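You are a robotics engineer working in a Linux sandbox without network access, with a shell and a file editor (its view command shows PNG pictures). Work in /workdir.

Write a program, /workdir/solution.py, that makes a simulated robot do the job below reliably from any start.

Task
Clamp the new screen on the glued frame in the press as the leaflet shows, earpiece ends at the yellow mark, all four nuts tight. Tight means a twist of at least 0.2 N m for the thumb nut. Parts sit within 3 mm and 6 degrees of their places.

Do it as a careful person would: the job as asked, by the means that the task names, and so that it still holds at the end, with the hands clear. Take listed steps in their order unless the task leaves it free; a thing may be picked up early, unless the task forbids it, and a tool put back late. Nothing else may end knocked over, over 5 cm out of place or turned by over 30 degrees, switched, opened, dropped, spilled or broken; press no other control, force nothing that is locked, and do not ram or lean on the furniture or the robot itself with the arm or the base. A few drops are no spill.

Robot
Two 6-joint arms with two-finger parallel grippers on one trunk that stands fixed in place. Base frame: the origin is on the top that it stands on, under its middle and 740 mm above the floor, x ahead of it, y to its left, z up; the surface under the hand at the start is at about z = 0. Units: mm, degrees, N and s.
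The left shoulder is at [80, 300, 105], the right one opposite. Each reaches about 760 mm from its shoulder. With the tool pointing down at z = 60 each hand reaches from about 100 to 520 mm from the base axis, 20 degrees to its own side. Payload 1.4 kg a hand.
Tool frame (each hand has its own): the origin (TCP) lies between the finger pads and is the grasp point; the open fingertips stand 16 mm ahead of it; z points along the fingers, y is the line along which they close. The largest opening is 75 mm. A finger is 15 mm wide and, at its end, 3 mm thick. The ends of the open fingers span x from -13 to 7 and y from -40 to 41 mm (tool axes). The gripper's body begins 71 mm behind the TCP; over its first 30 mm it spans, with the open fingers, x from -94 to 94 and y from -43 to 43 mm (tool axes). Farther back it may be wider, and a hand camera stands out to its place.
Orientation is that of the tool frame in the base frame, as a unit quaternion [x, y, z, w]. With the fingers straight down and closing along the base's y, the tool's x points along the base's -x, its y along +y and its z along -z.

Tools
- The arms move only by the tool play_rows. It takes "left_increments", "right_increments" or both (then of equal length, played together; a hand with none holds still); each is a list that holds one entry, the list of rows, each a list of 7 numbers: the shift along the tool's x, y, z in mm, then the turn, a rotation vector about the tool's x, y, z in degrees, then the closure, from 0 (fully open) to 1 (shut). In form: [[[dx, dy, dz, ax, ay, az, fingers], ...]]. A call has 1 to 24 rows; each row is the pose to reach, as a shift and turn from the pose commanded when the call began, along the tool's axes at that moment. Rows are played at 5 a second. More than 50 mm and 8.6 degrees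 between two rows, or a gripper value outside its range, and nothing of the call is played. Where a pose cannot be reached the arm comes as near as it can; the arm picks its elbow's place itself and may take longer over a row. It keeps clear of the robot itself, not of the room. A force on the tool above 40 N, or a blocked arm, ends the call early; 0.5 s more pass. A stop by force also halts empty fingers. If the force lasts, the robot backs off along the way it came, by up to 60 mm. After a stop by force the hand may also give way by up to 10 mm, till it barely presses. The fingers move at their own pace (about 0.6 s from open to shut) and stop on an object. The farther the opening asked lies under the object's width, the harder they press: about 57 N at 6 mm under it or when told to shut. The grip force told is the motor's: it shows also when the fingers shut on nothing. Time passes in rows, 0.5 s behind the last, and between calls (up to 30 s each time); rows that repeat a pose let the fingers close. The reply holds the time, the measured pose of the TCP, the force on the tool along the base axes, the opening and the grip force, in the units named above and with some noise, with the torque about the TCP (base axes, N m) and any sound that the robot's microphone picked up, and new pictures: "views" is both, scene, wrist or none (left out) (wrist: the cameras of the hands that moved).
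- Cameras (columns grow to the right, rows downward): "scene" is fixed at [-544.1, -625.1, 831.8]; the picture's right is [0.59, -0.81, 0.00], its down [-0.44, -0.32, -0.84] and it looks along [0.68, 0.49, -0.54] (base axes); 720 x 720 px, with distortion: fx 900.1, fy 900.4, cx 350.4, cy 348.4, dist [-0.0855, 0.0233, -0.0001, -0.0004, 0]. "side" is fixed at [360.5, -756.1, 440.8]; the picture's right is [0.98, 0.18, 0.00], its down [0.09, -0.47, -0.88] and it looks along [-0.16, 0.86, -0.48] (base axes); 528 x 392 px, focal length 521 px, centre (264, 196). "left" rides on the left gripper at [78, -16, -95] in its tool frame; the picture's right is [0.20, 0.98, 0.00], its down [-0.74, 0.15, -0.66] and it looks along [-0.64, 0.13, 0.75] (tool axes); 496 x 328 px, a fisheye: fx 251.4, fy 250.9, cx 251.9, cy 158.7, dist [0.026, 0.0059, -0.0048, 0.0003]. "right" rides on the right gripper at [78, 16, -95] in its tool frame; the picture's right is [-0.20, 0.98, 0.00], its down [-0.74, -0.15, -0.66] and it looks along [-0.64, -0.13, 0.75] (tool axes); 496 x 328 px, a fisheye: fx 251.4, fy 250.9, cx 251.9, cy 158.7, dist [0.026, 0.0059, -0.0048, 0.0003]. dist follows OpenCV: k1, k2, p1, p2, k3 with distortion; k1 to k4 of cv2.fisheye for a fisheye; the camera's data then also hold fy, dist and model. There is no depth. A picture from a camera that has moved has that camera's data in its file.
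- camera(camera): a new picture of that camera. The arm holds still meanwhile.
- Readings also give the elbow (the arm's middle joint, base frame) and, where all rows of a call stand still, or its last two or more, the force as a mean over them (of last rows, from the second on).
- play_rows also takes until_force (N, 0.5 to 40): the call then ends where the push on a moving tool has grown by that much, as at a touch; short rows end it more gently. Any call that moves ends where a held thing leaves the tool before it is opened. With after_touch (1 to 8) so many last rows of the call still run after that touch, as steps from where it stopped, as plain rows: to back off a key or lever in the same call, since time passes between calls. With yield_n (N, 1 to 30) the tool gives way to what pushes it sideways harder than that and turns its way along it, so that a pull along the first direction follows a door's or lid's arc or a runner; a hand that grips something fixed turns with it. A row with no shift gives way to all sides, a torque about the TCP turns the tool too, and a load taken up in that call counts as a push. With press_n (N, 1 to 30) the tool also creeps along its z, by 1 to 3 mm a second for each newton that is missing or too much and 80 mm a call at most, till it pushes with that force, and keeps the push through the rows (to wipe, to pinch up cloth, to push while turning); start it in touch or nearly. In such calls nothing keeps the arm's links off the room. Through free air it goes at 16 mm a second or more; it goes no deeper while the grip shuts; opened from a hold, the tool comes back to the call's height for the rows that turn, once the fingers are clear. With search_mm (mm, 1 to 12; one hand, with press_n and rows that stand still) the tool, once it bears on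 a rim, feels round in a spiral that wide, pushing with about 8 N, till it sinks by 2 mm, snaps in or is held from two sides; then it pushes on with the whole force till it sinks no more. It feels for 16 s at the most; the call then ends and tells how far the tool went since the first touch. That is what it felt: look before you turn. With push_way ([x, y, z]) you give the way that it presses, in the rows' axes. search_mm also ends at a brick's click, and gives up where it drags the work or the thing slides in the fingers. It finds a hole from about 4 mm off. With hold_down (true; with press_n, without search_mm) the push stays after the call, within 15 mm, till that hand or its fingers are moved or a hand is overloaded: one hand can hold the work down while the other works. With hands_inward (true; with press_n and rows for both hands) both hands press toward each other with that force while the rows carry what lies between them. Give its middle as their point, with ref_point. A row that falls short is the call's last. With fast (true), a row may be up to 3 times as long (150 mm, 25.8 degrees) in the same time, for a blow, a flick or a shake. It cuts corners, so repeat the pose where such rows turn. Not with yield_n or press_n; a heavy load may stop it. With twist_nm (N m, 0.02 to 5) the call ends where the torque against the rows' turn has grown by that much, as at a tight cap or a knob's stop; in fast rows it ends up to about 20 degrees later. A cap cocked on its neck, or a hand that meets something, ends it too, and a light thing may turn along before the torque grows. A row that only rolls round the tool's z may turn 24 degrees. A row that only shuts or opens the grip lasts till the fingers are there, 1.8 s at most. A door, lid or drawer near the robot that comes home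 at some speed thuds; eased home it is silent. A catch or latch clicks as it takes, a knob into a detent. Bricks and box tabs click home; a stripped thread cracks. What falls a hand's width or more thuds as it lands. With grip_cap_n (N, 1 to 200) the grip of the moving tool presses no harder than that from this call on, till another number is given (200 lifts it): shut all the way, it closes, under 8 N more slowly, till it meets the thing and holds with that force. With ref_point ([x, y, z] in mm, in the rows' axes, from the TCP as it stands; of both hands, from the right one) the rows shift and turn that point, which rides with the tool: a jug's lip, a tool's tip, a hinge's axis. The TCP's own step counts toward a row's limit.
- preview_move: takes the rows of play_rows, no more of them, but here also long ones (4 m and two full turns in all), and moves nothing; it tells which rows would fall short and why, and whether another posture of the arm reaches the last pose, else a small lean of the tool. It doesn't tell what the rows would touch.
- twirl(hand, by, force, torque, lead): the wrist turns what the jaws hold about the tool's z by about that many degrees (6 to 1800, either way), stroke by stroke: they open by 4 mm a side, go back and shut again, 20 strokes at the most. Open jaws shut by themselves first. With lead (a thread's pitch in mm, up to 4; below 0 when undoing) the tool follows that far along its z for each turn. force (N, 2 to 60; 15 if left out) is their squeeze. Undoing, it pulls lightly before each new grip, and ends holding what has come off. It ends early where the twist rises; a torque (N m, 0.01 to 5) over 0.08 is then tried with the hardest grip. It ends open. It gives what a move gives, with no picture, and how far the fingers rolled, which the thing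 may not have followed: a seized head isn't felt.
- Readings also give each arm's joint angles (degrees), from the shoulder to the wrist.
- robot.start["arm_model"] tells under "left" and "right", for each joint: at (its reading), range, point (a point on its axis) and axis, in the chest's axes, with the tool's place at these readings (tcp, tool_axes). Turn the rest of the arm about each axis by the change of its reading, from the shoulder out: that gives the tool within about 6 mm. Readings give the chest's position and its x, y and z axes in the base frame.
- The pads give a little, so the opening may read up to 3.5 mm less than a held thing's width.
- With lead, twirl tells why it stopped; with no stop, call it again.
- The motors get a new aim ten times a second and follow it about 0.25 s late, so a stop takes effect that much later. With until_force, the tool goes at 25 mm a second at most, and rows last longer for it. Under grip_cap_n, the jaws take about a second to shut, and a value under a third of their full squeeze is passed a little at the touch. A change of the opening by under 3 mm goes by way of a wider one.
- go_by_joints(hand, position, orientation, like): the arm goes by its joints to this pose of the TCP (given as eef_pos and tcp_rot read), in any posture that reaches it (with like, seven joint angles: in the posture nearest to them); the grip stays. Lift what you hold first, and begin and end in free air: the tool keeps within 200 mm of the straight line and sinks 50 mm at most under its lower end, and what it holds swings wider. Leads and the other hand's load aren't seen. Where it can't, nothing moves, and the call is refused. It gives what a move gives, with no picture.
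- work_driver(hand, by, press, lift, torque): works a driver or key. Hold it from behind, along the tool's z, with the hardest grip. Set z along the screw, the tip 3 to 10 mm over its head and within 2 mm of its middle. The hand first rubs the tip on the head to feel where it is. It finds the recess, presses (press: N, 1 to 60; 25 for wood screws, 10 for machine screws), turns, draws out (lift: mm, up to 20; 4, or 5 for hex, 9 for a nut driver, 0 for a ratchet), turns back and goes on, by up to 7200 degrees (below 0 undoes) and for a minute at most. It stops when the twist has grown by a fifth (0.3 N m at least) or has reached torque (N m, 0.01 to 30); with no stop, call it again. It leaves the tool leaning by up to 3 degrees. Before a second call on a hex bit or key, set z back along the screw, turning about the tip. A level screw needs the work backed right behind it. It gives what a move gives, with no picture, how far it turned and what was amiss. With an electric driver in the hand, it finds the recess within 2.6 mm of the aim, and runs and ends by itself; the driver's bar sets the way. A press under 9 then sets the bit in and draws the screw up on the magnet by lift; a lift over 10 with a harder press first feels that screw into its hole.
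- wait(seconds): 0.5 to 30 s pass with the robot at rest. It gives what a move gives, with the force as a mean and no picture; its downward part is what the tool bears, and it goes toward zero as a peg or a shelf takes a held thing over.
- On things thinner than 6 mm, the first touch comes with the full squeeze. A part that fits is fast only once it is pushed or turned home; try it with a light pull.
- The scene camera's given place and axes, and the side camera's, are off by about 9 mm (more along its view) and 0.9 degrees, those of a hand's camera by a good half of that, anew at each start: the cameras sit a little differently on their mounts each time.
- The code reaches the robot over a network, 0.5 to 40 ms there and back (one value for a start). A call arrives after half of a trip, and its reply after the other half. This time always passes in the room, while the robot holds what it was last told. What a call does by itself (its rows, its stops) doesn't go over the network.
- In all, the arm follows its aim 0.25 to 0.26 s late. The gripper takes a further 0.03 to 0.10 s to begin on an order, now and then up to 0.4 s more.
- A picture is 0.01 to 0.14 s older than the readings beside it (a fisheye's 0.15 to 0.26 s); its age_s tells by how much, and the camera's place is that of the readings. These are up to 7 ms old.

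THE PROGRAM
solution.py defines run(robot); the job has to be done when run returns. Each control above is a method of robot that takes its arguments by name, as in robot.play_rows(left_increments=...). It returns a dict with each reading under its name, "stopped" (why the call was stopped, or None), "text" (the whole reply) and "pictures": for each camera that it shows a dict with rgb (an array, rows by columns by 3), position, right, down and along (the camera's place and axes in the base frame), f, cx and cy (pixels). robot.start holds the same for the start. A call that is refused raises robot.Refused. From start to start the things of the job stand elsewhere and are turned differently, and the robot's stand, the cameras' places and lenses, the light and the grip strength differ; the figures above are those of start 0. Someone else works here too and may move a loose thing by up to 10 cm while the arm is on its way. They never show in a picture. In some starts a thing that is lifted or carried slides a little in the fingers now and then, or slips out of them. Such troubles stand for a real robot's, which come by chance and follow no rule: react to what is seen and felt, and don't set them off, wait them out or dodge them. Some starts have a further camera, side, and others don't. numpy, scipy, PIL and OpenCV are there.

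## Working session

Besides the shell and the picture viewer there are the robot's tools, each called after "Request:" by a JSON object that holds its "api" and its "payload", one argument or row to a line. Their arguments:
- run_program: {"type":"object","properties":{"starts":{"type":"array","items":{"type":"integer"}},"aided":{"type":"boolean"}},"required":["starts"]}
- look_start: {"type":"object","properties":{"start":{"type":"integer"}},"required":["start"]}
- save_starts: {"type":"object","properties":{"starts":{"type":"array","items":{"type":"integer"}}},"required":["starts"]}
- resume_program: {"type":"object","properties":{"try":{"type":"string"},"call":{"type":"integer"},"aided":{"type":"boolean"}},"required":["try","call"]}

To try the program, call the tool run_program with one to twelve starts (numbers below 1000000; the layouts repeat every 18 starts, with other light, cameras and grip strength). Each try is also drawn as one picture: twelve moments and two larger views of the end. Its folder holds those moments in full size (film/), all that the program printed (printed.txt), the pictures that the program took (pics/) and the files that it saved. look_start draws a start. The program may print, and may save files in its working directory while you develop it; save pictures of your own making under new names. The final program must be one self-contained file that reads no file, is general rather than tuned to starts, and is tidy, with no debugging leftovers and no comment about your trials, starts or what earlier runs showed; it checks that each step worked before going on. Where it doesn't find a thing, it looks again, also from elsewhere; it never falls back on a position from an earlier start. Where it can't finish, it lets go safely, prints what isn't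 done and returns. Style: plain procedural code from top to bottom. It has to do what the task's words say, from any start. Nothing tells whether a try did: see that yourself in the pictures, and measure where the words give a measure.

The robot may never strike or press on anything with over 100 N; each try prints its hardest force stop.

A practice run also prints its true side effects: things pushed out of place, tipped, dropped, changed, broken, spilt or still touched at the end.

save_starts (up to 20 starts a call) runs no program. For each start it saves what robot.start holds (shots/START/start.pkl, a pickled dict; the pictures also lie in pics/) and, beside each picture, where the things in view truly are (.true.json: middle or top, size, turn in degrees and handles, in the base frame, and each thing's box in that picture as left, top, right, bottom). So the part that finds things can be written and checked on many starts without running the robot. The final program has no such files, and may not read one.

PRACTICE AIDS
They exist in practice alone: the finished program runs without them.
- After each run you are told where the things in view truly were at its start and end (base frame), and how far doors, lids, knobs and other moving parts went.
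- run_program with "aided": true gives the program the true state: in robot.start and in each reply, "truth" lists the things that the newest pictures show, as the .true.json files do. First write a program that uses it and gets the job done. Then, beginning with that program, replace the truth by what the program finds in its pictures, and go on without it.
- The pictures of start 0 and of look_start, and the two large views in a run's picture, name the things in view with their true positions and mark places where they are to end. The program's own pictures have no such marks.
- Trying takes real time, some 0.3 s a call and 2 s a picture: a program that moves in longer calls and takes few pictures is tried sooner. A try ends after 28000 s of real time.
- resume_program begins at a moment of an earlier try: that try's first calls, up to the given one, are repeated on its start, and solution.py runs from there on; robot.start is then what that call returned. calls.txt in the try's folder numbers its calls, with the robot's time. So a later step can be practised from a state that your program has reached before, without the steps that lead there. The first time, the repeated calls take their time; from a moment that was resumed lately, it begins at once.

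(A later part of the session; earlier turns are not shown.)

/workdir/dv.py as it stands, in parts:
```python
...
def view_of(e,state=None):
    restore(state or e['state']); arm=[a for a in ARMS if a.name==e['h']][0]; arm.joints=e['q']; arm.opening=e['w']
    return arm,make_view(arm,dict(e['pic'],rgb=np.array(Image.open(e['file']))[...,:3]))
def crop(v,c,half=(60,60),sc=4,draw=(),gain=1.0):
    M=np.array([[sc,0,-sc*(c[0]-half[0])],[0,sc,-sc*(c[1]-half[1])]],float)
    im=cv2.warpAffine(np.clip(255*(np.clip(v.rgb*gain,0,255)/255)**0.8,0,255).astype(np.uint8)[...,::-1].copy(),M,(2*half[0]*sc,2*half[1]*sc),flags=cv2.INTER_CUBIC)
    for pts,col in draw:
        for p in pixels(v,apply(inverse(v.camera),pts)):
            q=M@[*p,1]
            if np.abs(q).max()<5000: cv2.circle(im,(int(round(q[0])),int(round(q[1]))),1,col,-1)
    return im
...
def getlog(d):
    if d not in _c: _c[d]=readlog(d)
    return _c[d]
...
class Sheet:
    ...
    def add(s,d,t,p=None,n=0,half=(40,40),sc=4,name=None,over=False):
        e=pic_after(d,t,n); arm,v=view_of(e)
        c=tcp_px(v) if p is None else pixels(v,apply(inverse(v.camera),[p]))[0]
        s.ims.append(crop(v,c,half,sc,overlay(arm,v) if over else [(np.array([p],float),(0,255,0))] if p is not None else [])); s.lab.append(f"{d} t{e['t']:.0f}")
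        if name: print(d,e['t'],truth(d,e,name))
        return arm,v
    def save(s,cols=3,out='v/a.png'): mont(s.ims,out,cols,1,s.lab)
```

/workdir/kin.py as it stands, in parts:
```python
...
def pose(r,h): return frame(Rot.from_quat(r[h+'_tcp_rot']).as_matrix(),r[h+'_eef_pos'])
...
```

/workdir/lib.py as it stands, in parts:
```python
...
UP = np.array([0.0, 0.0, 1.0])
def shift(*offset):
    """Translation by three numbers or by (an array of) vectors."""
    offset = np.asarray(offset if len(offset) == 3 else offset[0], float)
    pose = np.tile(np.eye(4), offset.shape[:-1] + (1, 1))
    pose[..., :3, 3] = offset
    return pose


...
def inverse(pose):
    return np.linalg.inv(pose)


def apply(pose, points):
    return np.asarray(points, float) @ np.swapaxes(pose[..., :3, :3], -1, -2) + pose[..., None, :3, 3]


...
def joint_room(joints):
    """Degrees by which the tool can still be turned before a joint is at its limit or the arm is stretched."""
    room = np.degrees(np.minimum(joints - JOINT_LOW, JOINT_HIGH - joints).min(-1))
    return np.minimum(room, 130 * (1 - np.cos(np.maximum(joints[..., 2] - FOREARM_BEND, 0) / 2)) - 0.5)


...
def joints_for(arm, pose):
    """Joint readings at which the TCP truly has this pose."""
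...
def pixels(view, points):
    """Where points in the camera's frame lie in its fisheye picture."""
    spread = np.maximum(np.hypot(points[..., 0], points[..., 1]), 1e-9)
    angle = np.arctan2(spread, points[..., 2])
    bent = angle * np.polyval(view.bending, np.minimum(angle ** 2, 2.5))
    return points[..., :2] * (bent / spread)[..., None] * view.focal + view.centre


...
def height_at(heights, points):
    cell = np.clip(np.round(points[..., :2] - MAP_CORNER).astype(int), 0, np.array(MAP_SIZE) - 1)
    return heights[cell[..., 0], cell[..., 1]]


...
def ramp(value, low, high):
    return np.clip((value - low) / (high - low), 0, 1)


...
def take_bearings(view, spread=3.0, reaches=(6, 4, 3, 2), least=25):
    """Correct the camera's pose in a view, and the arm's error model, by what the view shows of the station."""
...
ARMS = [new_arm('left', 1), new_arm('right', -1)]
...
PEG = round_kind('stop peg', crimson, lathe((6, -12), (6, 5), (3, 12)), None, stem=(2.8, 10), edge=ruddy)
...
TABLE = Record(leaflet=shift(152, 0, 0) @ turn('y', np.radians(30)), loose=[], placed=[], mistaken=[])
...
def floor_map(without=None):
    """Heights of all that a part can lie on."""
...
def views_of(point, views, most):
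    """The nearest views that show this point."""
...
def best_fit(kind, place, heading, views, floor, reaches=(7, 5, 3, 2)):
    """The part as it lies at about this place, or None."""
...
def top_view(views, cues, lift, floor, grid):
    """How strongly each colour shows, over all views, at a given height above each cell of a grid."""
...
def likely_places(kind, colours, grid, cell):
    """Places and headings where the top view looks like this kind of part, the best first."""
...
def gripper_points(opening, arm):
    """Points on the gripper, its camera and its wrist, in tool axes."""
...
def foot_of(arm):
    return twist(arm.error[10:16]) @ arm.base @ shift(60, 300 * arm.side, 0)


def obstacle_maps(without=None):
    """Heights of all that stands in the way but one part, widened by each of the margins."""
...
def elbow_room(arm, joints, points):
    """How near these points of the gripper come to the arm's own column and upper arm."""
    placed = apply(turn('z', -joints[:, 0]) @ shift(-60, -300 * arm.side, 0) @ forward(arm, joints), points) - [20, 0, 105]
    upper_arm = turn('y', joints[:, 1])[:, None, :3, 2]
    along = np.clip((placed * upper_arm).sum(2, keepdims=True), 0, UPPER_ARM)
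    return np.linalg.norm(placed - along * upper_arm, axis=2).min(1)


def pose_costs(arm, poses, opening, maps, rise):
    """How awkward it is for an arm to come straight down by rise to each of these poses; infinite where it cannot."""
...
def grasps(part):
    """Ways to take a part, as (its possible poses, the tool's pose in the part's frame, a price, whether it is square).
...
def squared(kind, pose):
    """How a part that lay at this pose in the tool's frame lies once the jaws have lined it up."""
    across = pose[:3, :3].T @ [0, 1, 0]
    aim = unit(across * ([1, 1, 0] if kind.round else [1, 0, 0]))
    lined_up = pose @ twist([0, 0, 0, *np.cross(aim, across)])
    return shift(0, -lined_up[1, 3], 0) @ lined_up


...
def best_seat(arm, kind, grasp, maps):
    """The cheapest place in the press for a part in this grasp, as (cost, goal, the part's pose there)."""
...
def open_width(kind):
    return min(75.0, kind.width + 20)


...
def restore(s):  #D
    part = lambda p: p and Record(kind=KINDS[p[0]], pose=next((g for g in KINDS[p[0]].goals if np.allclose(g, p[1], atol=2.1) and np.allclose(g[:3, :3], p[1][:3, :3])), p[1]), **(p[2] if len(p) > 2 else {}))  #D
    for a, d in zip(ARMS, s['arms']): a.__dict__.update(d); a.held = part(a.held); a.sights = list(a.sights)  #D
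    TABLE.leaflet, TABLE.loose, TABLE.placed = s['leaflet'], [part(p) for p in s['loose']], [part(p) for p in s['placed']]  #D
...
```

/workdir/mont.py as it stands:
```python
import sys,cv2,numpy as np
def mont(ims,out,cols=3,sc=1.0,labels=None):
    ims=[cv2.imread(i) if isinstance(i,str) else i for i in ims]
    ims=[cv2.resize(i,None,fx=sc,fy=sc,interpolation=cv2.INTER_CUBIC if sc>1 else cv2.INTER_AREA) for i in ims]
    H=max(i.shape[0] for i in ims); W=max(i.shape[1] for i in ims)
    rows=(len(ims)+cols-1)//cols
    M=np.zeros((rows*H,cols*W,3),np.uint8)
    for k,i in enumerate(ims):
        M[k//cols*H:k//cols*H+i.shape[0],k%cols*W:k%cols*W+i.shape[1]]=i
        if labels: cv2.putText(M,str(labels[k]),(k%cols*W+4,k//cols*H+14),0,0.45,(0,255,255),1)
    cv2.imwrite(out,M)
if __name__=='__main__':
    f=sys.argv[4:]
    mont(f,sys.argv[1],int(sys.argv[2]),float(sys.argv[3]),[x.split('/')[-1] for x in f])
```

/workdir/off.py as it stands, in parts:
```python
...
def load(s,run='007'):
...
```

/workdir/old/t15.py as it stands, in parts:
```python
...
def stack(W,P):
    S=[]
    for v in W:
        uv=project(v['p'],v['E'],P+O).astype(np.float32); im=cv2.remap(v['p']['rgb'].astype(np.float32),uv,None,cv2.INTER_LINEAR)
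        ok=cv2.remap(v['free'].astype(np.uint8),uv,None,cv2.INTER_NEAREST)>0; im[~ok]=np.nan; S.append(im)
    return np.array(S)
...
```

View /workdir/v/a.png

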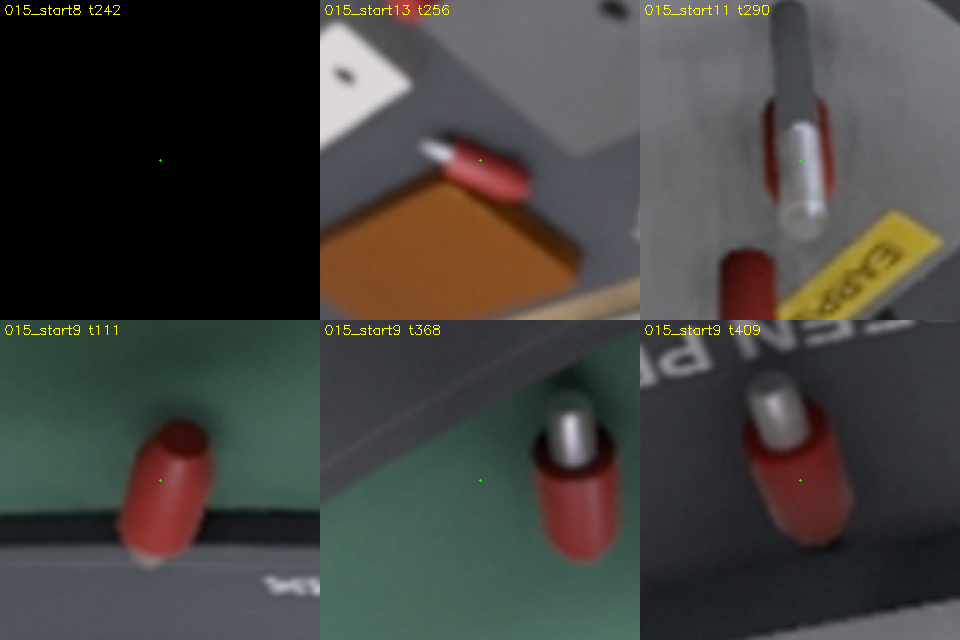

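```bash
cd /workdir && cat > t55.py <<'E'
from dv import *
def tl(G): return round(np.degrees(np.arctan2(G[0,2]*np.sign(G[1,1]) if abs(G[1,1])>.5 else -G[1,2]*np.sign(G[0,1]),-G[2,2])))
def why(p,arms=ARMS,top=4,direct=True):
    maps=obstacle_maps(p); print('part',p.kind.name,p.pose[:3,3],'axis',p.pose[:3,2],'feet',[foot_of(a)[:2,3].round() for a in ARMS])
    for arm in arms:
        res=[]; pts=gripper_points(open_width(p.kind),arm); rem=ramp(np.linalg.norm(pts-[0,0,10],axis=1),15,90)
        for poses,G,price,sq in grasps(p):
            if direct and not sq: continue
            T=poses@G; room=np.minimum(joint_room(joints_for(arm,T)),joint_room(joints_for(arm,shift(20*UP)@T))+1); c=pose_costs(arm,T,open_width(p.kind),maps,20)
            k=np.argmin(np.where(np.isfinite(c),c,1000-room)); t=T[k]
            if room[k]<-0.4: continue
            pl=apply(t,pts); gap=pl[:,2]-height_at(maps[0],pl)-3*rem; j=gap.argmin()
            s=best_seat(arm,p.kind,inverse(squared(p.kind,inverse(G))),maps)[0]
            res.append((min(c[k],50-min(gap[j],0))+min(s,60)+price,arm.name,'Gtilt',tl(G),'tilt',round(np.degrees(np.arccos(-t[2,2]))),'room',round(room[k],1),'gap',round(gap[j],1),pts[j].round(),'pick',round(c[k],1),'seat',round(s,1),'elbow',elbow_room(arm,joints_for(arm,t[None]),pts[::3]).round()))
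        res.sort(key=lambda r:r[0])
        for r in res[:top]: print('  ',*r[1:])
def st(d,c):
    restore(pickle.load(open(f'runs/{d}/state_{c}.pkl','rb')))
if __name__=='__main__':
    for d,c in (('015_start9',58),('015_start9',225),('015_start17',183)):
        st(d,c); p=min([p for p in TABLE.loose if p.kind is PEG],key=lambda p:abs(p.pose[2,2])); why(p)
E
python3 t55.py; cat > t56.py <<'E'
from dv import *
def views(d,t0,t1):
    V=[]
    for e in getlog(d)[1]:
        if t0<e['t']<t1:
            arm,v=view_of(e); take_bearings(v); V.append(v)
    return V
if __name__=='__main__':
  S=Sheet(); S.add('015_start8',243,(-164,-407,22))
  for d,t0,t1,p in (('015_start13',262,348,(62,-145,14)),('015_start8',255,339,(-163,-409,22))):
    V=views(d,t0,t1); print(len(V)); p=np.array(p,float)
    floor=floor_map(); grid = np.stack(np.meshgrid(np.arange(-430, 330, 3.), np.arange(-650, 590, 3.), indexing='ij'), -1)
    C=top_view(V,[crimson],17,floor,grid); print([(a.astype(int).tolist(),round(c,2)) for a,b,c in likely_places(PEG,C,grid,3.)], 'max near',C[crimson][np.linalg.norm(grid-p[:2],axis=2)<20].max())
    f=best_fit(PEG,p[:2],0,V,floor); print(f.pose[:3,3],f.pose[2,2],f.score,f.colour)
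    for v in views_of(p,V,3): S.ims.append(crop(v,pixels(v,apply(inverse(v.camera),[p]))[0],(40,40),4)); S.lab.append(d)
  S.save(4)
E
python3 t56.py
```

```text
part stop peg [-149.44  -52.67    6.92] axis [ 0.9  -0.44  0.04] feet [array([-326.,  199.]), array([-320., -397.])]
   left Gtilt 123 tilt 35 room 38.2 gap 0.8 [-6. 19. 16.] pick 2.7 seat inf elbow [168.]
   left Gtilt 128 tilt 40 room 33.9 gap 1.6 [-6. 19. 16.] pick 2.7 seat inf elbow [159.]
   left Gtilt 132 tilt 44 room 30.4 gap 2.2 [-6. 19. 16.] pick 2.7 seat inf elbow [152.]
   left Gtilt 136 tilt 48 room 26.8 gap 2.2 [  6. -19.  16.] pick 2.7 seat inf elbow [144.]
   right Gtilt 123 tilt 35 room 18.4 gap 0.8 [-6. 19. 16.] pick 2.9 seat inf elbow [216.]
   right Gtilt 128 tilt 40 room 15.2 gap 1.6 [-6. 19. 16.] pick 2.9 seat inf elbow [211.]
   right Gtilt 132 tilt 44 room 12.3 gap 2.2 [-6. 19. 16.] pick 2.9 seat inf elbow [207.]
   right Gtilt -60 tilt 28 room 19.0 gap 2.1 [  6. -21.   7.] pick 2.9 seat inf elbow [203.]
part stop peg [-94.97   1.08  14.55] axis [ 1.   -0.    0.02] feet [array([-326.,  199.]), array([-322., -399.])]
   left Gtilt 124 tilt 35 room 41.8 gap 1.8 [  6. -19.  16.] pick 0.0 seat inf elbow [178.]
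   left Gtilt 129 tilt 40 room 38.1 gap 1.8 [  6. -19.  16.] pick 0.0 seat inf elbow [173.]
   left Gtilt 133 tilt 44 room 35.2 gap 1.8 [  6. -19.  16.] pick 0.0 seat inf elbow [168.]
   left Gtilt 137 tilt 48 room 32.3 gap 1.8 [  6. -19.  16.] pick 0.0 seat inf elbow [164.]
   right Gtilt 133 tilt 44 room 25.7 gap 1.8 [  6. -19.  16.] pick 0.5 seat inf elbow [241.]
   right Gtilt 129 tilt 40 room 23.9 gap 1.8 [  6. -19.  16.] pick 0.5 seat inf elbow [236.]
   right Gtilt 124 tilt 35 room 21.7 gap 1.8 [  6. -19.  16.] pick 0.5 seat inf elbow [229.]
   right Gtilt -116 tilt 27 room 9.5 gap 1.6 [ -6. -19.  16.] pick 0.6 seat inf elbow [233.]
part stop peg [-205.59 -272.25   22.  ] axis [0. 0. 1.] feet [array([-272.,  351.]), array([-267., -249.])]
   left Gtilt 40 tilt 40 room 2.7 gap -93.2 [  6. -26. -19.] pick inf seat 0.4 elbow [244.]
   left Gtilt 40 tilt 40 room 2.8 gap -95.2 [  6. -26. -19.] pick inf seat 0.4 elbow [245.]
   left Gtilt 40 tilt 40 room 3.0 gap -96.7 [  6. -26. -19.] pick inf seat 0.4 elbow [245.]
   left Gtilt 44 tilt 44 room 7.0 gap -94.8 [  6. -26. -19.] pick inf seat 0.4 elbow [258.]
   right Gtilt -20 tilt 20 room 17.4 gap 13.6 [ -6. -19.  16.] pick 6.1 seat 1.1 elbow [51.]
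   right Gtilt -20 tilt 20 room 16.9 gap 15.1 [ -6. -19.  16.] pick 6.0 seat 1.1 elbow [51.]
   right Gtilt -20 tilt 20 room 16.4 gap 17.1 [ -6. -19.  16.] pick 5.9 seat 1.2 elbow [51.]
   right Gtilt -27 tilt 27 room 16.6 gap 13.5 [ -6. -19.  16.] pick 6.5 seat 3.6 elbow [51.]
20
[([125, 22], 0.87), ([59, -146], 0.59), ([-49, 586], 0.5), ([125, 574], 0.42), ([-58, 517], 0.41), ([-112, 583], 0.39), ([116, 556], 0.36), ([-85, 574], 0.36), ([-1, 157], 0.36), ([-4, -65], 0.32), ([-40, -62], 0.3), ([77, 541], 0.3)] max near 0.9995432
[  67.61 -142.66   14.63] 0.01089595176394687 0.6607673823673009 0.9350132053181276
20
[([-13, -176], 0.8), ([-55, 583], 0.51), ([-172, -404], 0.48), ([125, 574], 0.45), ([-7, -62], 0.4), ([-61, 517], 0.38), ([116, 556], 0.38), ([-40, -62], 0.38), ([-79, 583], 0.36), ([-109, 583], 0.35), ([23, 529], 0.32), ([-1, 157], 0.3)] max near 0.9328035
[-164.43 -406.7    22.  ] 1.0 0.9125439309097685 0.35235459351342574
```

View /workdir/v/a.png

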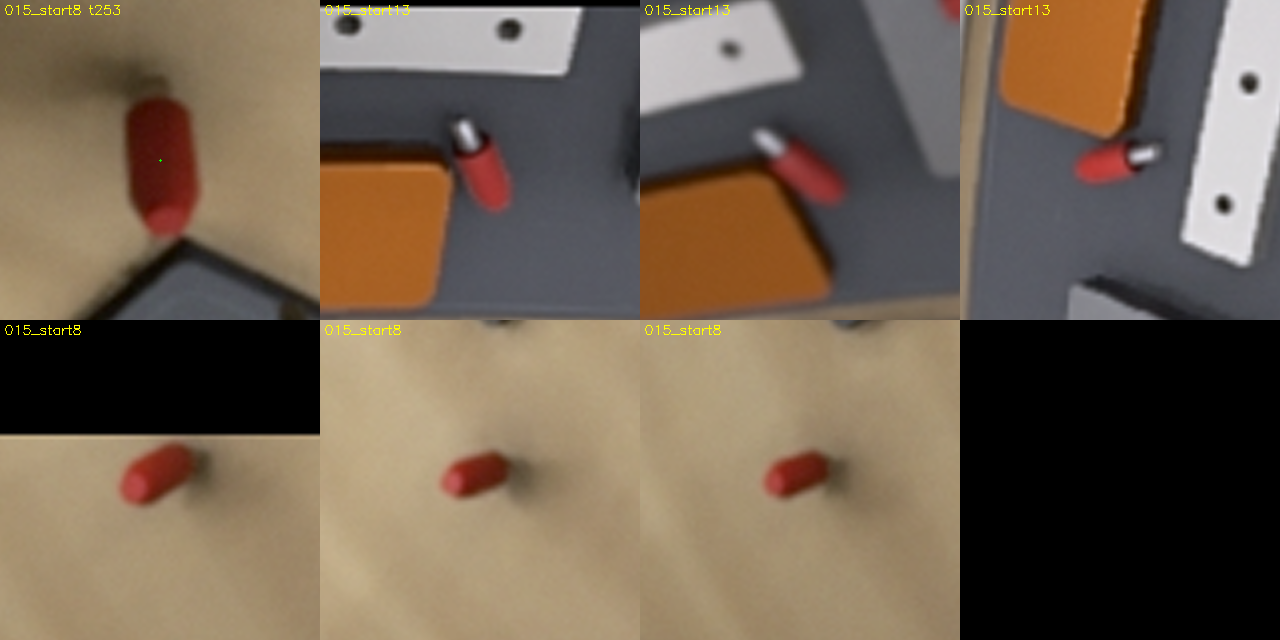

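```bash
cd /workdir && wc -l src/* && cat src/a_geometry.py src/b_vision.py
```

```text
  179 src/a_geometry.py
  388 src/b_vision.py
   99 src/c_motion.py
  274 src/d_parts.py
  236 src/e_planning.py
  335 src/f_handling.py
  111 src/g_nuts.py
  127 src/h_job.py
   16 src/y_debug.py
   18 src/z_main.py
 1783 total
"""Clamp a new screen on a glued frame in the screen press.

All work is done in the frame of the press: origin on the table under the middle of its base plate, y toward the
yellow mark, z up. Units are mm, radians (degrees where said), N and N m. Poses are 4 x 4 matrices.
"""
from contextlib import suppress
from itertools import product

import cv2
import numpy as np
from scipy.spatial.transform import Rotation
import pickle, time  #D
def log(tag, **k):  #D
    with open('log.pkl', 'ab') as f: pickle.dump(dict(tag=tag, **k), f)  #D
def note(*a):  #D
    with open('notes.txt', 'a') as f: print(*[np.round(x, 2) if isinstance(x, (np.ndarray, float)) else str(x).replace('np.float64', '') for x in a], file=f)  #D
np.set_printoptions(precision=2, suppress=True, linewidth=200)  #D


class Record:
    """A bundle of named values."""

    def __init__(self, **values):
        self.__dict__.update(values)


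class Setback(Exception):
    """A step did not go as it should; the message says how."""


# ---------------------------------------------------------------- poses

UP = np.array([0.0, 0.0, 1.0])


def shift(*offset):
    """Translation by three numbers or by (an array of) vectors."""
    offset = np.asarray(offset if len(offset) == 3 else offset[0], float)
    pose = np.tile(np.eye(4), offset.shape[:-1] + (1, 1))
    pose[..., :3, 3] = offset
    return pose


def turn(axis, angle):
    """Rotation about the axis 'x', 'y' or 'z' by (an array of) angles."""
    i, j = {'x': (1, 2), 'y': (2, 0), 'z': (0, 1)}[axis]
    pose = np.tile(np.eye(4), np.shape(angle) + (1, 1))
    pose[..., i, i] = pose[..., j, j] = np.cos(angle)
    pose[..., j, i] = np.sin(angle)
    pose[..., i, j] = -np.sin(angle)
    return pose


def twist(step):
    """Pose of a shift and a rotation vector, given as six numbers."""
    step = np.asarray(step, float)
    pose = shift(step[..., :3])
    pose[..., :3, :3] = Rotation.from_rotvec(step[..., 3:].copy()).as_matrix()
    return pose


def step_between(start, end):
    """The six numbers that lead from one pose to another, along the axes of the first."""
    change = inverse(start) @ end
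    return np.concatenate([change[..., :3, 3], Rotation.from_matrix(change[..., :3, :3]).as_rotvec()], -1)


def inverse(pose):
    return np.linalg.inv(pose)


def apply(pose, points):
    return np.asarray(points, float) @ np.swapaxes(pose[..., :3, :3], -1, -2) + pose[..., None, :3, 3]


def unit(vectors):
    return vectors / np.maximum(np.linalg.norm(vectors, axis=-1, keepdims=True), 1e-9)


def heading_of(pose):
    return np.arctan2(-pose[0, 1], pose[1, 1])


def pointing(yaw, tilt):
    """Tool axes with the fingers down, then tipped by tilt toward the heading yaw (both in degrees)."""
    return turn('z', np.radians(yaw)) @ turn('y', np.pi - np.radians(tilt))


# ---------------------------------------------------------------- the arms

UPPER_ARM, FOREARM, WRIST, FOREARM_BEND = 264.0, 252.25, 74.0, np.radians(13.76)
TCP_FROM_WRIST = np.array([44.0, 0.0, 166.3])
JOINT_LOW = np.radians([-140, -88, 2, -88, -88, -118])
JOINT_HIGH = np.radians([140, 118, 175, 88, 88, 118])
FRICTION_LAG = np.radians([0.25, 0.7, 0.65, 0.45, 0.42, 0.42])   # how far each joint trails its command


def forward(arm, joints):
    """Pose of the TCP in the robot's base frame, as the motors have it."""
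    swing, shoulder, elbow, bend, side, roll = np.moveaxis(joints, -1, 0)
    pitches = np.stack([shoulder, shoulder + elbow - FOREARM_BEND, shoulder + elbow + bend], -1)
    lengths = [UPPER_ARM, FOREARM, WRIST]
    wrist = np.stack([20 + np.sin(pitches) @ lengths, 0 * swing, 105 + np.cos(pitches) @ lengths], -1)
    return (shift(60, 300 * arm.side, 0) @ turn('z', swing) @ shift(wrist) @ turn('y', pitches[..., 2])
            @ turn('x', side) @ turn('z', roll) @ shift(TCP_FROM_WRIST))


def backward(arm, pose):
    """Joint angles for a pose of the TCP in the robot's base frame."""
    wrist = pose[..., :3, 3] - pose[..., :3, :3] @ TCP_FROM_WRIST - [60, 300 * arm.side, 105]
    swing = np.arctan2(wrist[..., 1], wrist[..., 0])
    axes = turn('z', -swing) @ pose
    pitch = np.arctan2(axes[..., 0, 2], axes[..., 2, 2]) % (2 * np.pi)
    out = np.hypot(wrist[..., 0], wrist[..., 1]) - 20 - WRIST * np.sin(pitch)
    up = wrist[..., 2] - WRIST * np.cos(pitch)
    fold = np.arccos(np.clip((out ** 2 + up ** 2 - UPPER_ARM ** 2 - FOREARM ** 2) / (2 * UPPER_ARM * FOREARM), -1, 1))
    shoulder = np.arctan2(out, up) - np.arctan2(FOREARM * np.sin(fold), UPPER_ARM + FOREARM * np.cos(fold))
    elbow = fold + FOREARM_BEND
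    return np.stack([swing, shoulder, elbow, pitch - shoulder - elbow, -np.arcsin(np.clip(axes[..., 1, 2], -1, 1)),
                     np.arctan2(axes[..., 1, 0], axes[..., 1, 1])], -1)


def joint_room(joints):
    """Degrees by which the tool can still be turned before a joint is at its limit or the arm is stretched."""
    room = np.degrees(np.minimum(joints - JOINT_LOW, JOINT_HIGH - joints).min(-1))
    return np.minimum(room, 130 * (1 - np.cos(np.maximum(joints[..., 2] - FOREARM_BEND, 0) / 2)) - 0.5)


# The true tool differs from the reading by joint offsets (6), sag under weight (4), the place of the arm's foot (6)
# and the seat of the gripper (6). These are the sizes to expect.
ERROR_SPREAD = np.concatenate([np.radians([3, 3, 3, 3, 3, 3, 1, 1, 1, 1]), [60, 60, 2], np.radians([0.4, 0.4, 8]),
                               [1.5, 1.5, 1.5], np.radians([0.5, 0.5, 0.5])])


def joint_error(joints, error):
    shoulder, elbow, bend, side = np.moveaxis(joints[..., 1:5], -1, 0)
    upper, fore, hand = np.sin(shoulder), np.sin(shoulder + elbow - FOREARM_BEND), np.sin(shoulder + elbow + bend)
    load = np.stack([0 * side, upper + 0.6 * fore + 0.3 * hand, fore + 0.5 * hand, hand, np.sin(side), 0 * side], -1)
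    return error[:6] + load * np.concatenate([[0], error[6:10], [0]])


def modelled_pose(arm, joints, error):
    return twist(error[10:16]) @ arm.base @ forward(arm, joints + joint_error(joints, error)) @ twist(error[16:])


def local_error(arm, joints):
    """What the model missed at the arm's last sight of the press, fading with the distance from that posture."""
    nearness = np.exp(-np.sum((joints - arm.sighted) ** 2, -1) / (2 * np.radians(15) ** 2))
    return twist(nearness[..., None] * arm.missed)


def true_pose(arm, joints):
    """Pose of the TCP in the frame of the press for these joint readings."""
    return modelled_pose(arm, joints, arm.error) @ local_error(arm, joints)


def joints_for(arm, pose):
    """Joint readings at which the TCP truly has this pose."""
    pose = inverse(twist(arm.error[10:16]) @ arm.base) @ pose
    joints = backward(arm, pose)
    joints = joints - joint_error(joints, arm.error)
    joints = backward(arm, pose @ inverse(twist(arm.error[16:]) @ local_error(arm, joints)))
    return joints - joint_error(joints - arm.error[:6], arm.error)


def learn_arm_error(arm):
    """Fit the error model to all sights of the press that this arm has had."""
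    joints, poses, scales = (np.array(column) for column in zip(*arm.sights))
    scaled = arm.error / ERROR_SPREAD
    for _ in range(3):
        trials = scaled + np.vstack([0 * scaled, 1e-4 * np.eye(len(scaled))])
        misses = np.array([step_between(modelled_pose(arm, joints, trial * ERROR_SPREAD), poses) for trial in trials])
        misses = np.einsum('tni,nij->tnj', misses, scales)
        squares = (misses[0] ** 2).sum(1)
        weight = np.repeat(1 / (1 + squares / max(15, np.median(squares))), 6)
        slope = (misses[1:] - misses[0]).reshape(len(scaled), -1) / 1e-4
        scaled = scaled - np.linalg.solve(slope * weight @ slope.T + np.eye(len(scaled)),
                                          slope * weight @ misses[0].ravel() + scaled)
    arm.error = scaled * ERROR_SPREAD


# ---------------------------------------------------------------- hand cameras

# Edge of a finger as its hand's camera sees it (tool axes, y from the finger's inner face), and the difference
# between the finger nearer to the camera and the farther one.
FINGER_EDGE = np.array([[-51.48, 2.33, -35.28], [-9.16, -0.09, 12.26], [4.97, 0.23, 16.0], [5.13, 2.94, 15.88],
                        [5.37, 7.66, -11.76], [5.26, 24.41, -51.64], [4.15, 25.3, -58.02]])
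FINGER_EDGE_SKEW = np.array([[0, -0.17, 0], [1.28, 0, 1.47], [0, 0, 0], [0, 0, 0], [0.21, -0.24, 0],
                             [0.06, -1.22, 2.26], [-0.64, -0.48, 0]])


def pixels(view, points):
    """Where points in the camera's frame lie in its fisheye picture."""
    spread = np.maximum(np.hypot(points[..., 0], points[..., 1]), 1e-9)
    angle = np.arctan2(spread, points[..., 2])
    bent = angle * np.polyval(view.bending, np.minimum(angle ** 2, 2.5))
    return points[..., :2] * (bent / spread)[..., None] * view.focal + view.centre


def rays(view, spots):
    """Directions, in the frame of the press, in which these pixels look."""
    flat = (np.asarray(spots, float) - view.centre) / view.focal
    bent = np.linalg.norm(flat, axis=-1, keepdims=True)
    angle = bent
    for _ in range(6):
        angle = bent / np.polyval(view.bending, angle ** 2)
    return np.concatenate([unit(flat) * np.sin(angle), np.cos(angle)], -1) @ view.camera[:3, :3].T


def on_level(view, spots, height):
    """Points at this height that show at these pixels."""
    eye, way = view.camera[:3, 3], rays(view, spots)
    return eye + way * (height - eye[2]) / np.minimum(way[..., 2:], -1e-3)


def in_mask(mask, spots):
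    column, row = np.round(spots).astype(int).T
    return mask[np.clip(row, 0, mask.shape[0] - 1), np.clip(column, 0, mask.shape[1] - 1)]


def sample_line(corners, step, closed=True):
    """Evenly spaced points along a polygon, and its direction at each."""
    corners = np.vstack([corners, corners[:1]]) if closed else np.asarray(corners)
    sides = np.diff(corners, axis=0)
    ends = np.concatenate([[0], np.cumsum(np.linalg.norm(sides, axis=1))])
    count = max(8, int(ends[-1] / step))
    at = (np.arange(count) + 0.5) * ends[-1] / count
    side = np.searchsorted(ends, at) - 1
    return corners[side] + unit(sides[side]) * (at - ends[side])[:, None], unit(sides[side])


def finger_edge(arm, side, opening):
    return (FINGER_EDGE + side * arm.side * FINGER_EDGE_SKEW + [0, opening / 2, 0]) * [1, side, 1]


def blank_out(view, mask, polygon, grow):
    """Clear a polygon, given in the camera's frame, from a mask."""
    canvas = mask.view(np.uint8)
    corners = [np.round(pixels(view, sample_line(polygon, 3)[0])).astype(np.int32)]
    cv2.fillPoly(canvas, corners, 0)
    cv2.polylines(canvas, corners, True, 0, 2 * grow + 1)


def make_view(arm, picture):
    """A picture with the camera's pose and masks of where it shows anything (whole) and the room (free)."""
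    view = Record(arm=arm, rgb=picture['rgb'].astype(np.float32) * arm.balance, joints=arm.joints, opening=arm.opening,
                  focal=np.array([picture['f'], picture['fy']]), centre=np.array([picture['cx'], picture['cy']]),
                  bending=np.append(np.flip(picture['dist']), 1), camera=true_pose(arm, arm.joints) @ arm.mount,
                  heights=None)
    row, column = np.indices(view.rgb.shape[:2])
    view.whole = np.hypot(column - view.centre[0], row - view.centre[1]) < 1.07 * view.focal[0]
    view.whole[:3] = view.whole[-3:] = view.whole[:, :3] = view.whole[:, -3:] = False
    view.free = view.whole.copy()
    gripper = [np.array([[5, -65, -62], [5, 65, -62], [5, 65, -110], [5, -65, -110]])]
    for side in (-1, 1):
        edge = finger_edge(arm, side, arm.opening)
        gripper.append(np.vstack([edge, edge[-1] - 16 * UP, edge[0] - 45 * UP]))
    for polygon in gripper:
        blank_out(view, view.free, apply(inverse(arm.mount), polygon), 3)
    return view


# ---------------------------------------------------------------- maps of heights, in cells of 1 mm

MAP_CORNER, MAP_SIZE = np.array([-540, -800]), (960, 1500)


def raise_map(heights, points, top=None):
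    """Enter a convex body in a map."""
    hull = cv2.convexHull(np.round((points[:, :2] - MAP_CORNER)[:, ::-1] * 16).astype(np.int32))
    column, row, width, height = cv2.boundingRect(np.clip(hull // 16, 0, np.flip(MAP_SIZE) - 2))
    window = heights[row:row + height + 1, column:column + width + 1]
    layer = np.zeros_like(window)
    cv2.fillConvexPoly(layer, hull - [16 * column, 16 * row], float(points[:, 2].max() if top is None else top), shift=4)
    np.maximum(window, layer, out=window)


def height_at(heights, points):
    cell = np.clip(np.round(points[..., :2] - MAP_CORNER).astype(int), 0, np.array(MAP_SIZE) - 1)
    return heights[cell[..., 0], cell[..., 1]]


def widened(heights, margin):
    reach = np.arange(-int(margin), int(margin) + 1)
    return cv2.dilate(heights, (np.hypot(reach, reach[:, None]) <= margin).astype(np.uint8))


def hidden(view, points):
    """Which of these points lie, for a view, behind what its map of heights holds."""
    if view.heights is None:
        return np.zeros(len(points), bool)
    along = points[:, None] + unit(view.camera[:3, 3] - points)[:, None] * np.geomspace(4, 130, 70)[:, None]
    return np.any(along[..., 2] < height_at(view.heights, along) - 0.5, 1)


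# ---------------------------------------------------------------- fitting shapes to edges

def ring(radius, height, centre=(0, 0), count=36):
    angle = np.arange(count) * 2 * np.pi / count
    return np.stack([centre[0] + radius * np.cos(angle), centre[1] + radius * np.sin(angle), height + 0 * angle], 1)


def lathe(*profile, centre=(0, 0)):
    """Points of a convex body of revolution, from pairs of radius and height."""
    return np.vstack([ring(radius, height, centre) for radius, height in profile])


def oblong(half_x, half_y, height, centre=(0, 0), rounding=0.0):
    """Corners of a level rectangle, counterclockwise."""
    angle = (np.arange(4)[:, None] + np.linspace(0, 1, 7 if rounding else 1)).ravel() * np.pi / 2
    corner = np.repeat([[1, 1], [-1, 1], [-1, -1], [1, -1]], len(angle) // 4, 0) * [half_x - rounding, half_y - rounding]
    flat = centre + corner + rounding * np.stack([np.cos(angle), np.sin(angle)], 1)
    return np.column_stack([flat, np.full(len(flat), height)])


def slab(half_x, half_y, bottom, top, centre=(0, 0), rounding=0.0):
    return np.vstack([oblong(half_x, half_y, height, centre, rounding) for height in (bottom, top)])


def outline(points, eye):
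    """Those points of a convex body that form its outline, counterclockwise as seen from the eye."""
    sight = points - eye
    ahead = -UP if np.all(unit(sight)[:, 2] < -0.05) else unit(unit(sight).mean(0))
    across = unit(np.cross(ahead, np.eye(3)[np.argmin(np.abs(ahead))]))
    flat = sight @ np.stack([across, np.cross(across, ahead)], 1) / np.maximum(sight @ ahead, 1e-3)[:, None]
    return points[cv2.convexHull((1000 * flat).astype(np.float32), returnPoints=False)[:, 0]]


def find_edges(view, spots, normals, reach, cue):
    """Along each normal, the offset and strength of the best edge where the cue is high within and low without."""
    offsets = np.arange(-reach - 3, reach + 3.1, 0.5)
    tangents = normals[:, ::-1] * [1, -1]
    profile = sum(cv2.remap(view.rgb, ((spots + aside * tangents)[:, None] + offsets[:, None] * normals[:, None])
                            .astype(np.float32), None, cv2.INTER_LINEAR, borderMode=cv2.BORDER_REPLICATE)
                  for aside in (-0.8, 0, 0.8)) / 3
    likeness = cue(profile)
    change = np.linalg.norm(profile[:, 7:-3] - profile[:, 3:-7], axis=2)
    drop = np.clip(likeness[:, :-10] - likeness[:, 10:], 0, 1)[:, 1:-1]
    before, middle, after = change[:, :-2], change[:, 1:-1], change[:, 2:]
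    strength = np.where((middle >= before) & (middle >= after), middle * drop, 0)
    offsets = offsets[6:-6]
    best = np.arange(len(spots)), np.argmax(np.sqrt(strength) * (1 - 0.4 * np.abs(offsets) / reach), 1)
    fraction = (before[best] - after[best]) / np.minimum(before[best] - 2 * middle[best] + after[best], -1e-6)
    return offsets[best[1]] + 0.25 * np.clip(fraction, -1, 1), strength[best]


def fit_pose(guess, spread, views, to_camera, edges, reaches, slack=0.05, whole=False):
    """Move a pose until a model's edges lie on those in the pictures.

    spread says how far off the guess may be along and about its own axes, slack by how many pixels each picture.
    to_camera(view, poses) gives the transforms from the model to the camera; edges(view, transform) lists the model's
    edges as (points, directions, cue, which are not hidden). With whole, edges count also where the fingers show.
    The result holds the pose and how many of the points in sight match.
    """
    pose = guess
    nudge = np.array([1e-3] * 3 + [1e-5] * 3)
    nudges = twist(np.vstack([0 * nudge, np.diag(nudge)]))
    # Unknowns: the step of the pose, how far outward all edges seem to lie, and the shift of each picture.
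    firmness = np.diag(np.concatenate([spread, [0.25], [slack] * 2 * len(views)]) ** -2.0)
    step = np.zeros(len(firmness))
    for reach in reaches:
        slopes, gaps, sighted = [np.zeros((0, len(step)))], [np.zeros(0)], 0
        for view, column in zip(views, range(7, len(step), 2)):
            transforms, moved = to_camera(view, pose @ nudges), step[column:column + 2]
            mask = view.whole if whole else view.free
            for points, directions, cue, clear in edges(view, transforms[0]):
                spots = pixels(view, apply(transforms, points))
                normals = unit(pixels(view, apply(transforms[0], points + 0.2 * directions)) - spots[0])[:, ::-1] * [-1, 1]
                shown = in_mask(mask, spots[0]) & clear
                if not shown.any():
                    continue
                spots, normals = spots[:, shown] + moved, normals[shown]
                gap, strength = find_edges(view, spots[0], normals, reach, cue)
                found = (strength > 4) & in_mask(mask, spots[0] + gap[:, None] * normals)
                slope = np.zeros((len(gap), len(step)))
                slope[:, :6] = ((spots[1:] - spots[0]) * normals).sum(2).T / nudge
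                slope[:, 6], slope[:, column:column + 2] = 1, normals
                slopes.append(slope[found])
                gaps.append((gap + normals @ moved)[found])
                sighted += len(gap)
        slope, gap = np.vstack(slopes), np.concatenate(gaps)
        drift, step[:6] = np.append(step_between(guess, pose), 0 * step[6:]), 0
        for _ in range(6):
            weight = 2 / (1 + ((slope @ step - gap) / max(reach / 5, 0.5)) ** 2) / max(1, reach / 3) ** 2
            step = np.linalg.solve(slope.T * weight @ slope + firmness, slope.T * weight @ gap - firmness @ drift)
        pose = pose @ twist(step[:6])
    misses = slope @ step - gap
    matched = int(np.sum(np.abs(misses) < 0.9))
    return Record(pose=pose, sighted=sighted, matched=matched, share=matched / max(sighted, 12), bias=step[6],
                  score=np.exp(-2 * misses ** 2).sum() / max(sighted, 12), certainty=(slope.T * weight @ slope)[:6, :6])


# ---------------------------------------------------------------- colours

def ramp(value, low, high):
    return np.clip((value - low) / (high - low), 0, 1)


def bright(rgb):
    return rgb.mean(-1) / 30


def dark(rgb):
    return -bright(rgb)


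def shares(rgb):
    """The three colours as shares of the strongest one, and that one's strength."""
    strength = rgb.max(-1)
    return (*np.moveaxis(rgb, -1, 0) / (strength + 4), strength)


def yellow(rgb):
    red, green, blue, _ = shares(rgb)
    return ramp(np.minimum(red, 1.2 * green) - blue, 0.33, 0.58) * ramp(green, 0.55, 0.7)


def crimson(rgb):
    red, green, blue, strength = shares(rgb)
    return ramp(red - green, 0.15, 0.5) * ramp(blue / (green + 0.05), 0.4, 0.6) * ramp(strength, 15, 35)


def ruddy(rgb):
    """Crimson also where the shade makes it black."""
    return crimson(rgb) - rgb[..., 1] / 50


def orange(rgb):
    red, green, blue, strength = shares(rgb)
    return ramp(red - green, 0.2, 0.38) * ramp(-blue / (green + 0.05), -0.7, -0.45) * ramp(strength, 15, 35)


def brassy(rgb):
    red, green, blue, strength = shares(rgb)
    matt = ramp(1 - blue / (green + 0.02), 0.33, 0.55) * ramp(green, 0.55, 0.68) * ramp(red, 0.6, 0.75)
    gleaming = ramp(green - blue, 0.1, 0.25) * ramp(green, 0.88, 0.94) * ramp(red, 0.8, 0.9) * ramp(strength, 130, 170)
    return np.maximum(matt * ramp(strength, 15, 30), gleaming)


def azure(rgb):
    red, _, blue, strength = shares(rgb)
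    return ramp(blue - red, 0.2, 0.48) * ramp(rgb[..., 2] / (rgb[..., 1] + 4), 1.1, 1.35) * ramp(strength, 15, 35)


def grassy(rgb):
    red, green, blue, strength = shares(rgb)
    return ramp(green - np.maximum(red, blue), 0.16, 0.3) * ramp(strength, 15, 35)


def white(rgb):
    return ramp(rgb.min(-1), 75, 140) * ramp(rgb[..., 2] / (rgb.max(-1) + 1), 0.68, 0.86)


def pale(rgb):
    """White also in the shade."""
    return ramp(rgb.min(-1), 45, 100) * ramp(rgb.min(-1) / (rgb.max(-1) + 1), 0.62, 0.8)


def paler(rgb):
    return rgb.min(-1) / 25


# ---------------------------------------------------------------- the station

MAT_TOP, RAIL_TOP, PRESS_TOP, STUD_TOP = 8.0, 15.0, 24.0, 77.0
MAT, PRESS, MARK = slab(135, 380, 0, MAT_TOP), oblong(68, 100, PRESS_TOP), oblong(30, 7, PRESS_TOP, (0, 89))
RACK = oblong(13, 117, 20, (15, -245))
HOLES = [(35.5, 52), (35.5, -52), (0, 68.5), (0, -68.5), (-35.5, 52), (-35.5, -52)]
STUDS = [(52, 38), (-52, -38), (52, -38), (-52, 38)]


def station_edges(view, transform):
    eye = inverse(transform)[:3, 3]
    holes = [sample_line(ring(3, PRESS_TOP, hole), 3) for hole in HOLES]
    edges = [(*sample_line(PRESS, 6), bright), (*sample_line(MARK, 3), yellow), (*sample_line(RACK, 12), white),
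             (*sample_line(outline(MAT, eye), 12), dark), (*map(np.vstack, zip(*holes)), dark)]
    return [(points, directions, cue, ~hidden(view, points)) for points, directions, cue in edges]


def fit_station(view, tool, spread, reaches):
    """The pose of the TCP at which the press, its mark and its mat lie as the picture shows them."""
    return fit_pose(tool, np.repeat([spread, spread / 300], 3), [view], lambda v, poses: inverse(poses @ v.arm.mount),
                    station_edges, reaches)


def blobs(likeness, least):
    """Pixel coordinates of each connected patch that has at least so many pixels."""
    count, labels, stats, _ = cv2.connectedComponentsWithStats((likeness > 0.5).astype(np.uint8))
    return [np.argwhere(labels == k)[:, ::-1] for k in range(1, count) if stats[k, cv2.CC_STAT_AREA] >= least]


def spot_press(view):
    """Try each patch that could be the yellow mark; gives pairs of a fit and the robot's base as seen from the press."""
    found = []
    for patch in blobs(yellow(view.rgb) * view.free, 40):
        middle, sides, angle = cv2.minAreaRect(on_level(view, patch, PRESS_TOP)[:, :2].astype(np.float32))
        if 42 < max(sides) < 85 and 7 < min(sides) < 26:
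            for heading in angle + 90 * (sides[1] > sides[0]) + np.array([0, 180]):
                base = inverse(shift(*middle, 0) @ turn('z', np.radians(heading)) @ shift(0, -89, 0))
                found.append((fit_station(view, base @ view.camera @ inverse(view.arm.mount), 30, (14, 12, 9, 6, 4, 3, 2)),
                              base @ view.arm.base))
    return found


def calibrate_mount(arm, views):
    """Find where the camera sits on its gripper from the fingers' edges against the wall."""
    def edges(view, transform):
        lines = [sample_line(finger_edge(arm, side, view.opening)[::side], 3, closed=False) for side in (-1, 1)]
        return [(points[2:-2], -directions[2:-2], dark, True) for points, directions in lines]

    return fit_pose(arm.mount, [5, 5, 5, 0.006, 0.006, 0.006], views, lambda view, poses: inverse(poses), edges,
                    (20, 14, 10, 6, 4, 3, 2, 2), whole=True)


def new_arm(name, side):
    skew = turn('z', np.radians(-11.69 * side))
    mount = shift(-2, 0, 0) @ skew @ shift(79.5, 0, -95.3) @ turn('y', np.radians(-41)) @ turn('z', np.pi / 2)
    return Record(name=name, side=side, mount=mount, held=None, balance=np.ones(3, np.float32), base=np.eye(4),
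                  error=0 * ERROR_SPREAD, sights=[], shunned=[], sighted=np.zeros(6), missed=np.zeros(6),
                  joints=None, command=None, droop=np.zeros(6), opening=75.0, closure=0.0, force=np.zeros(3), torque=np.zeros(3))


def add_sight(arm, joints, fit):
    """Learn from a fitted pose of the TCP, in each direction as much as its picture tells."""
    doubt = inverse(fit.certainty / 10 + 1e-6 * np.eye(6)) + np.diag(np.repeat([0.7, 0.003], 3) ** 2)
    arm.sights.append((joints, fit.pose, np.linalg.cholesky(inverse(doubt))))
    learn_arm_error(arm)
    arm.sighted, arm.missed = joints, step_between(modelled_pose(arm, joints, arm.error), fit.pose)


def take_bearings(view, spread=3.0, reaches=(6, 4, 3, 2), least=25):
    """Correct the camera's pose in a view, and the arm's error model, by what the view shows of the station."""
    arm = view.arm
    fit = fit_station(view, modelled_pose(arm, view.joints, arm.error), spread, reaches)
    good = fit.matched >= least and fit.share > 0.55
    if good:
        add_sight(arm, view.joints, fit)
    view.camera = true_pose(arm, view.joints) @ arm.mount
    view.fit = fit  #D
    return good


def calibrate_arm(arm, views):
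    """Find the press in a round of views, then the arm's errors and the camera's colour cast. False if it is not seen."""
    found = [(fit, base, view) for view in views for fit, base in spot_press(view) if fit.matched > 120]
    if not found:
        return False
    fit, arm.base, first = max(found, key=lambda entry: entry[0].matched)
    add_sight(arm, first.joints, fit)
    for least in (110, 60, 25):
        before = len(arm.sights)
        for view in sorted(views, key=lambda view: np.linalg.norm(view.joints - first.joints)):
            take_bearings(view, least / 8, (14, 10, 8, 6, 4, 3, 2) if least > 25 else (8, 6, 4, 3, 2), least)
        if len(arm.sights) > before:
            del arm.sights[:before]
    mat = np.stack(np.meshgrid(np.arange(-120, 121, 15), np.arange(-360, 361, 15), MAT_TOP), -1).reshape(-1, 3)
    colours = []
    for view in views:
        spots = pixels(view, apply(inverse(view.camera), mat))
        column, row = np.round(spots[in_mask(view.free, spots)]).astype(int).T
        colours.append(view.rgb[row, column])
    colours = np.vstack(colours)
    colours = colours[colours.max(1) < np.percentile(colours.max(1), 60)]
    arm.balance = (np.array([58, 60, 66]) / np.median(colours, 0)).astype(np.float32)
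    for view in views:
        view.rgb *= arm.balance
    return True
```

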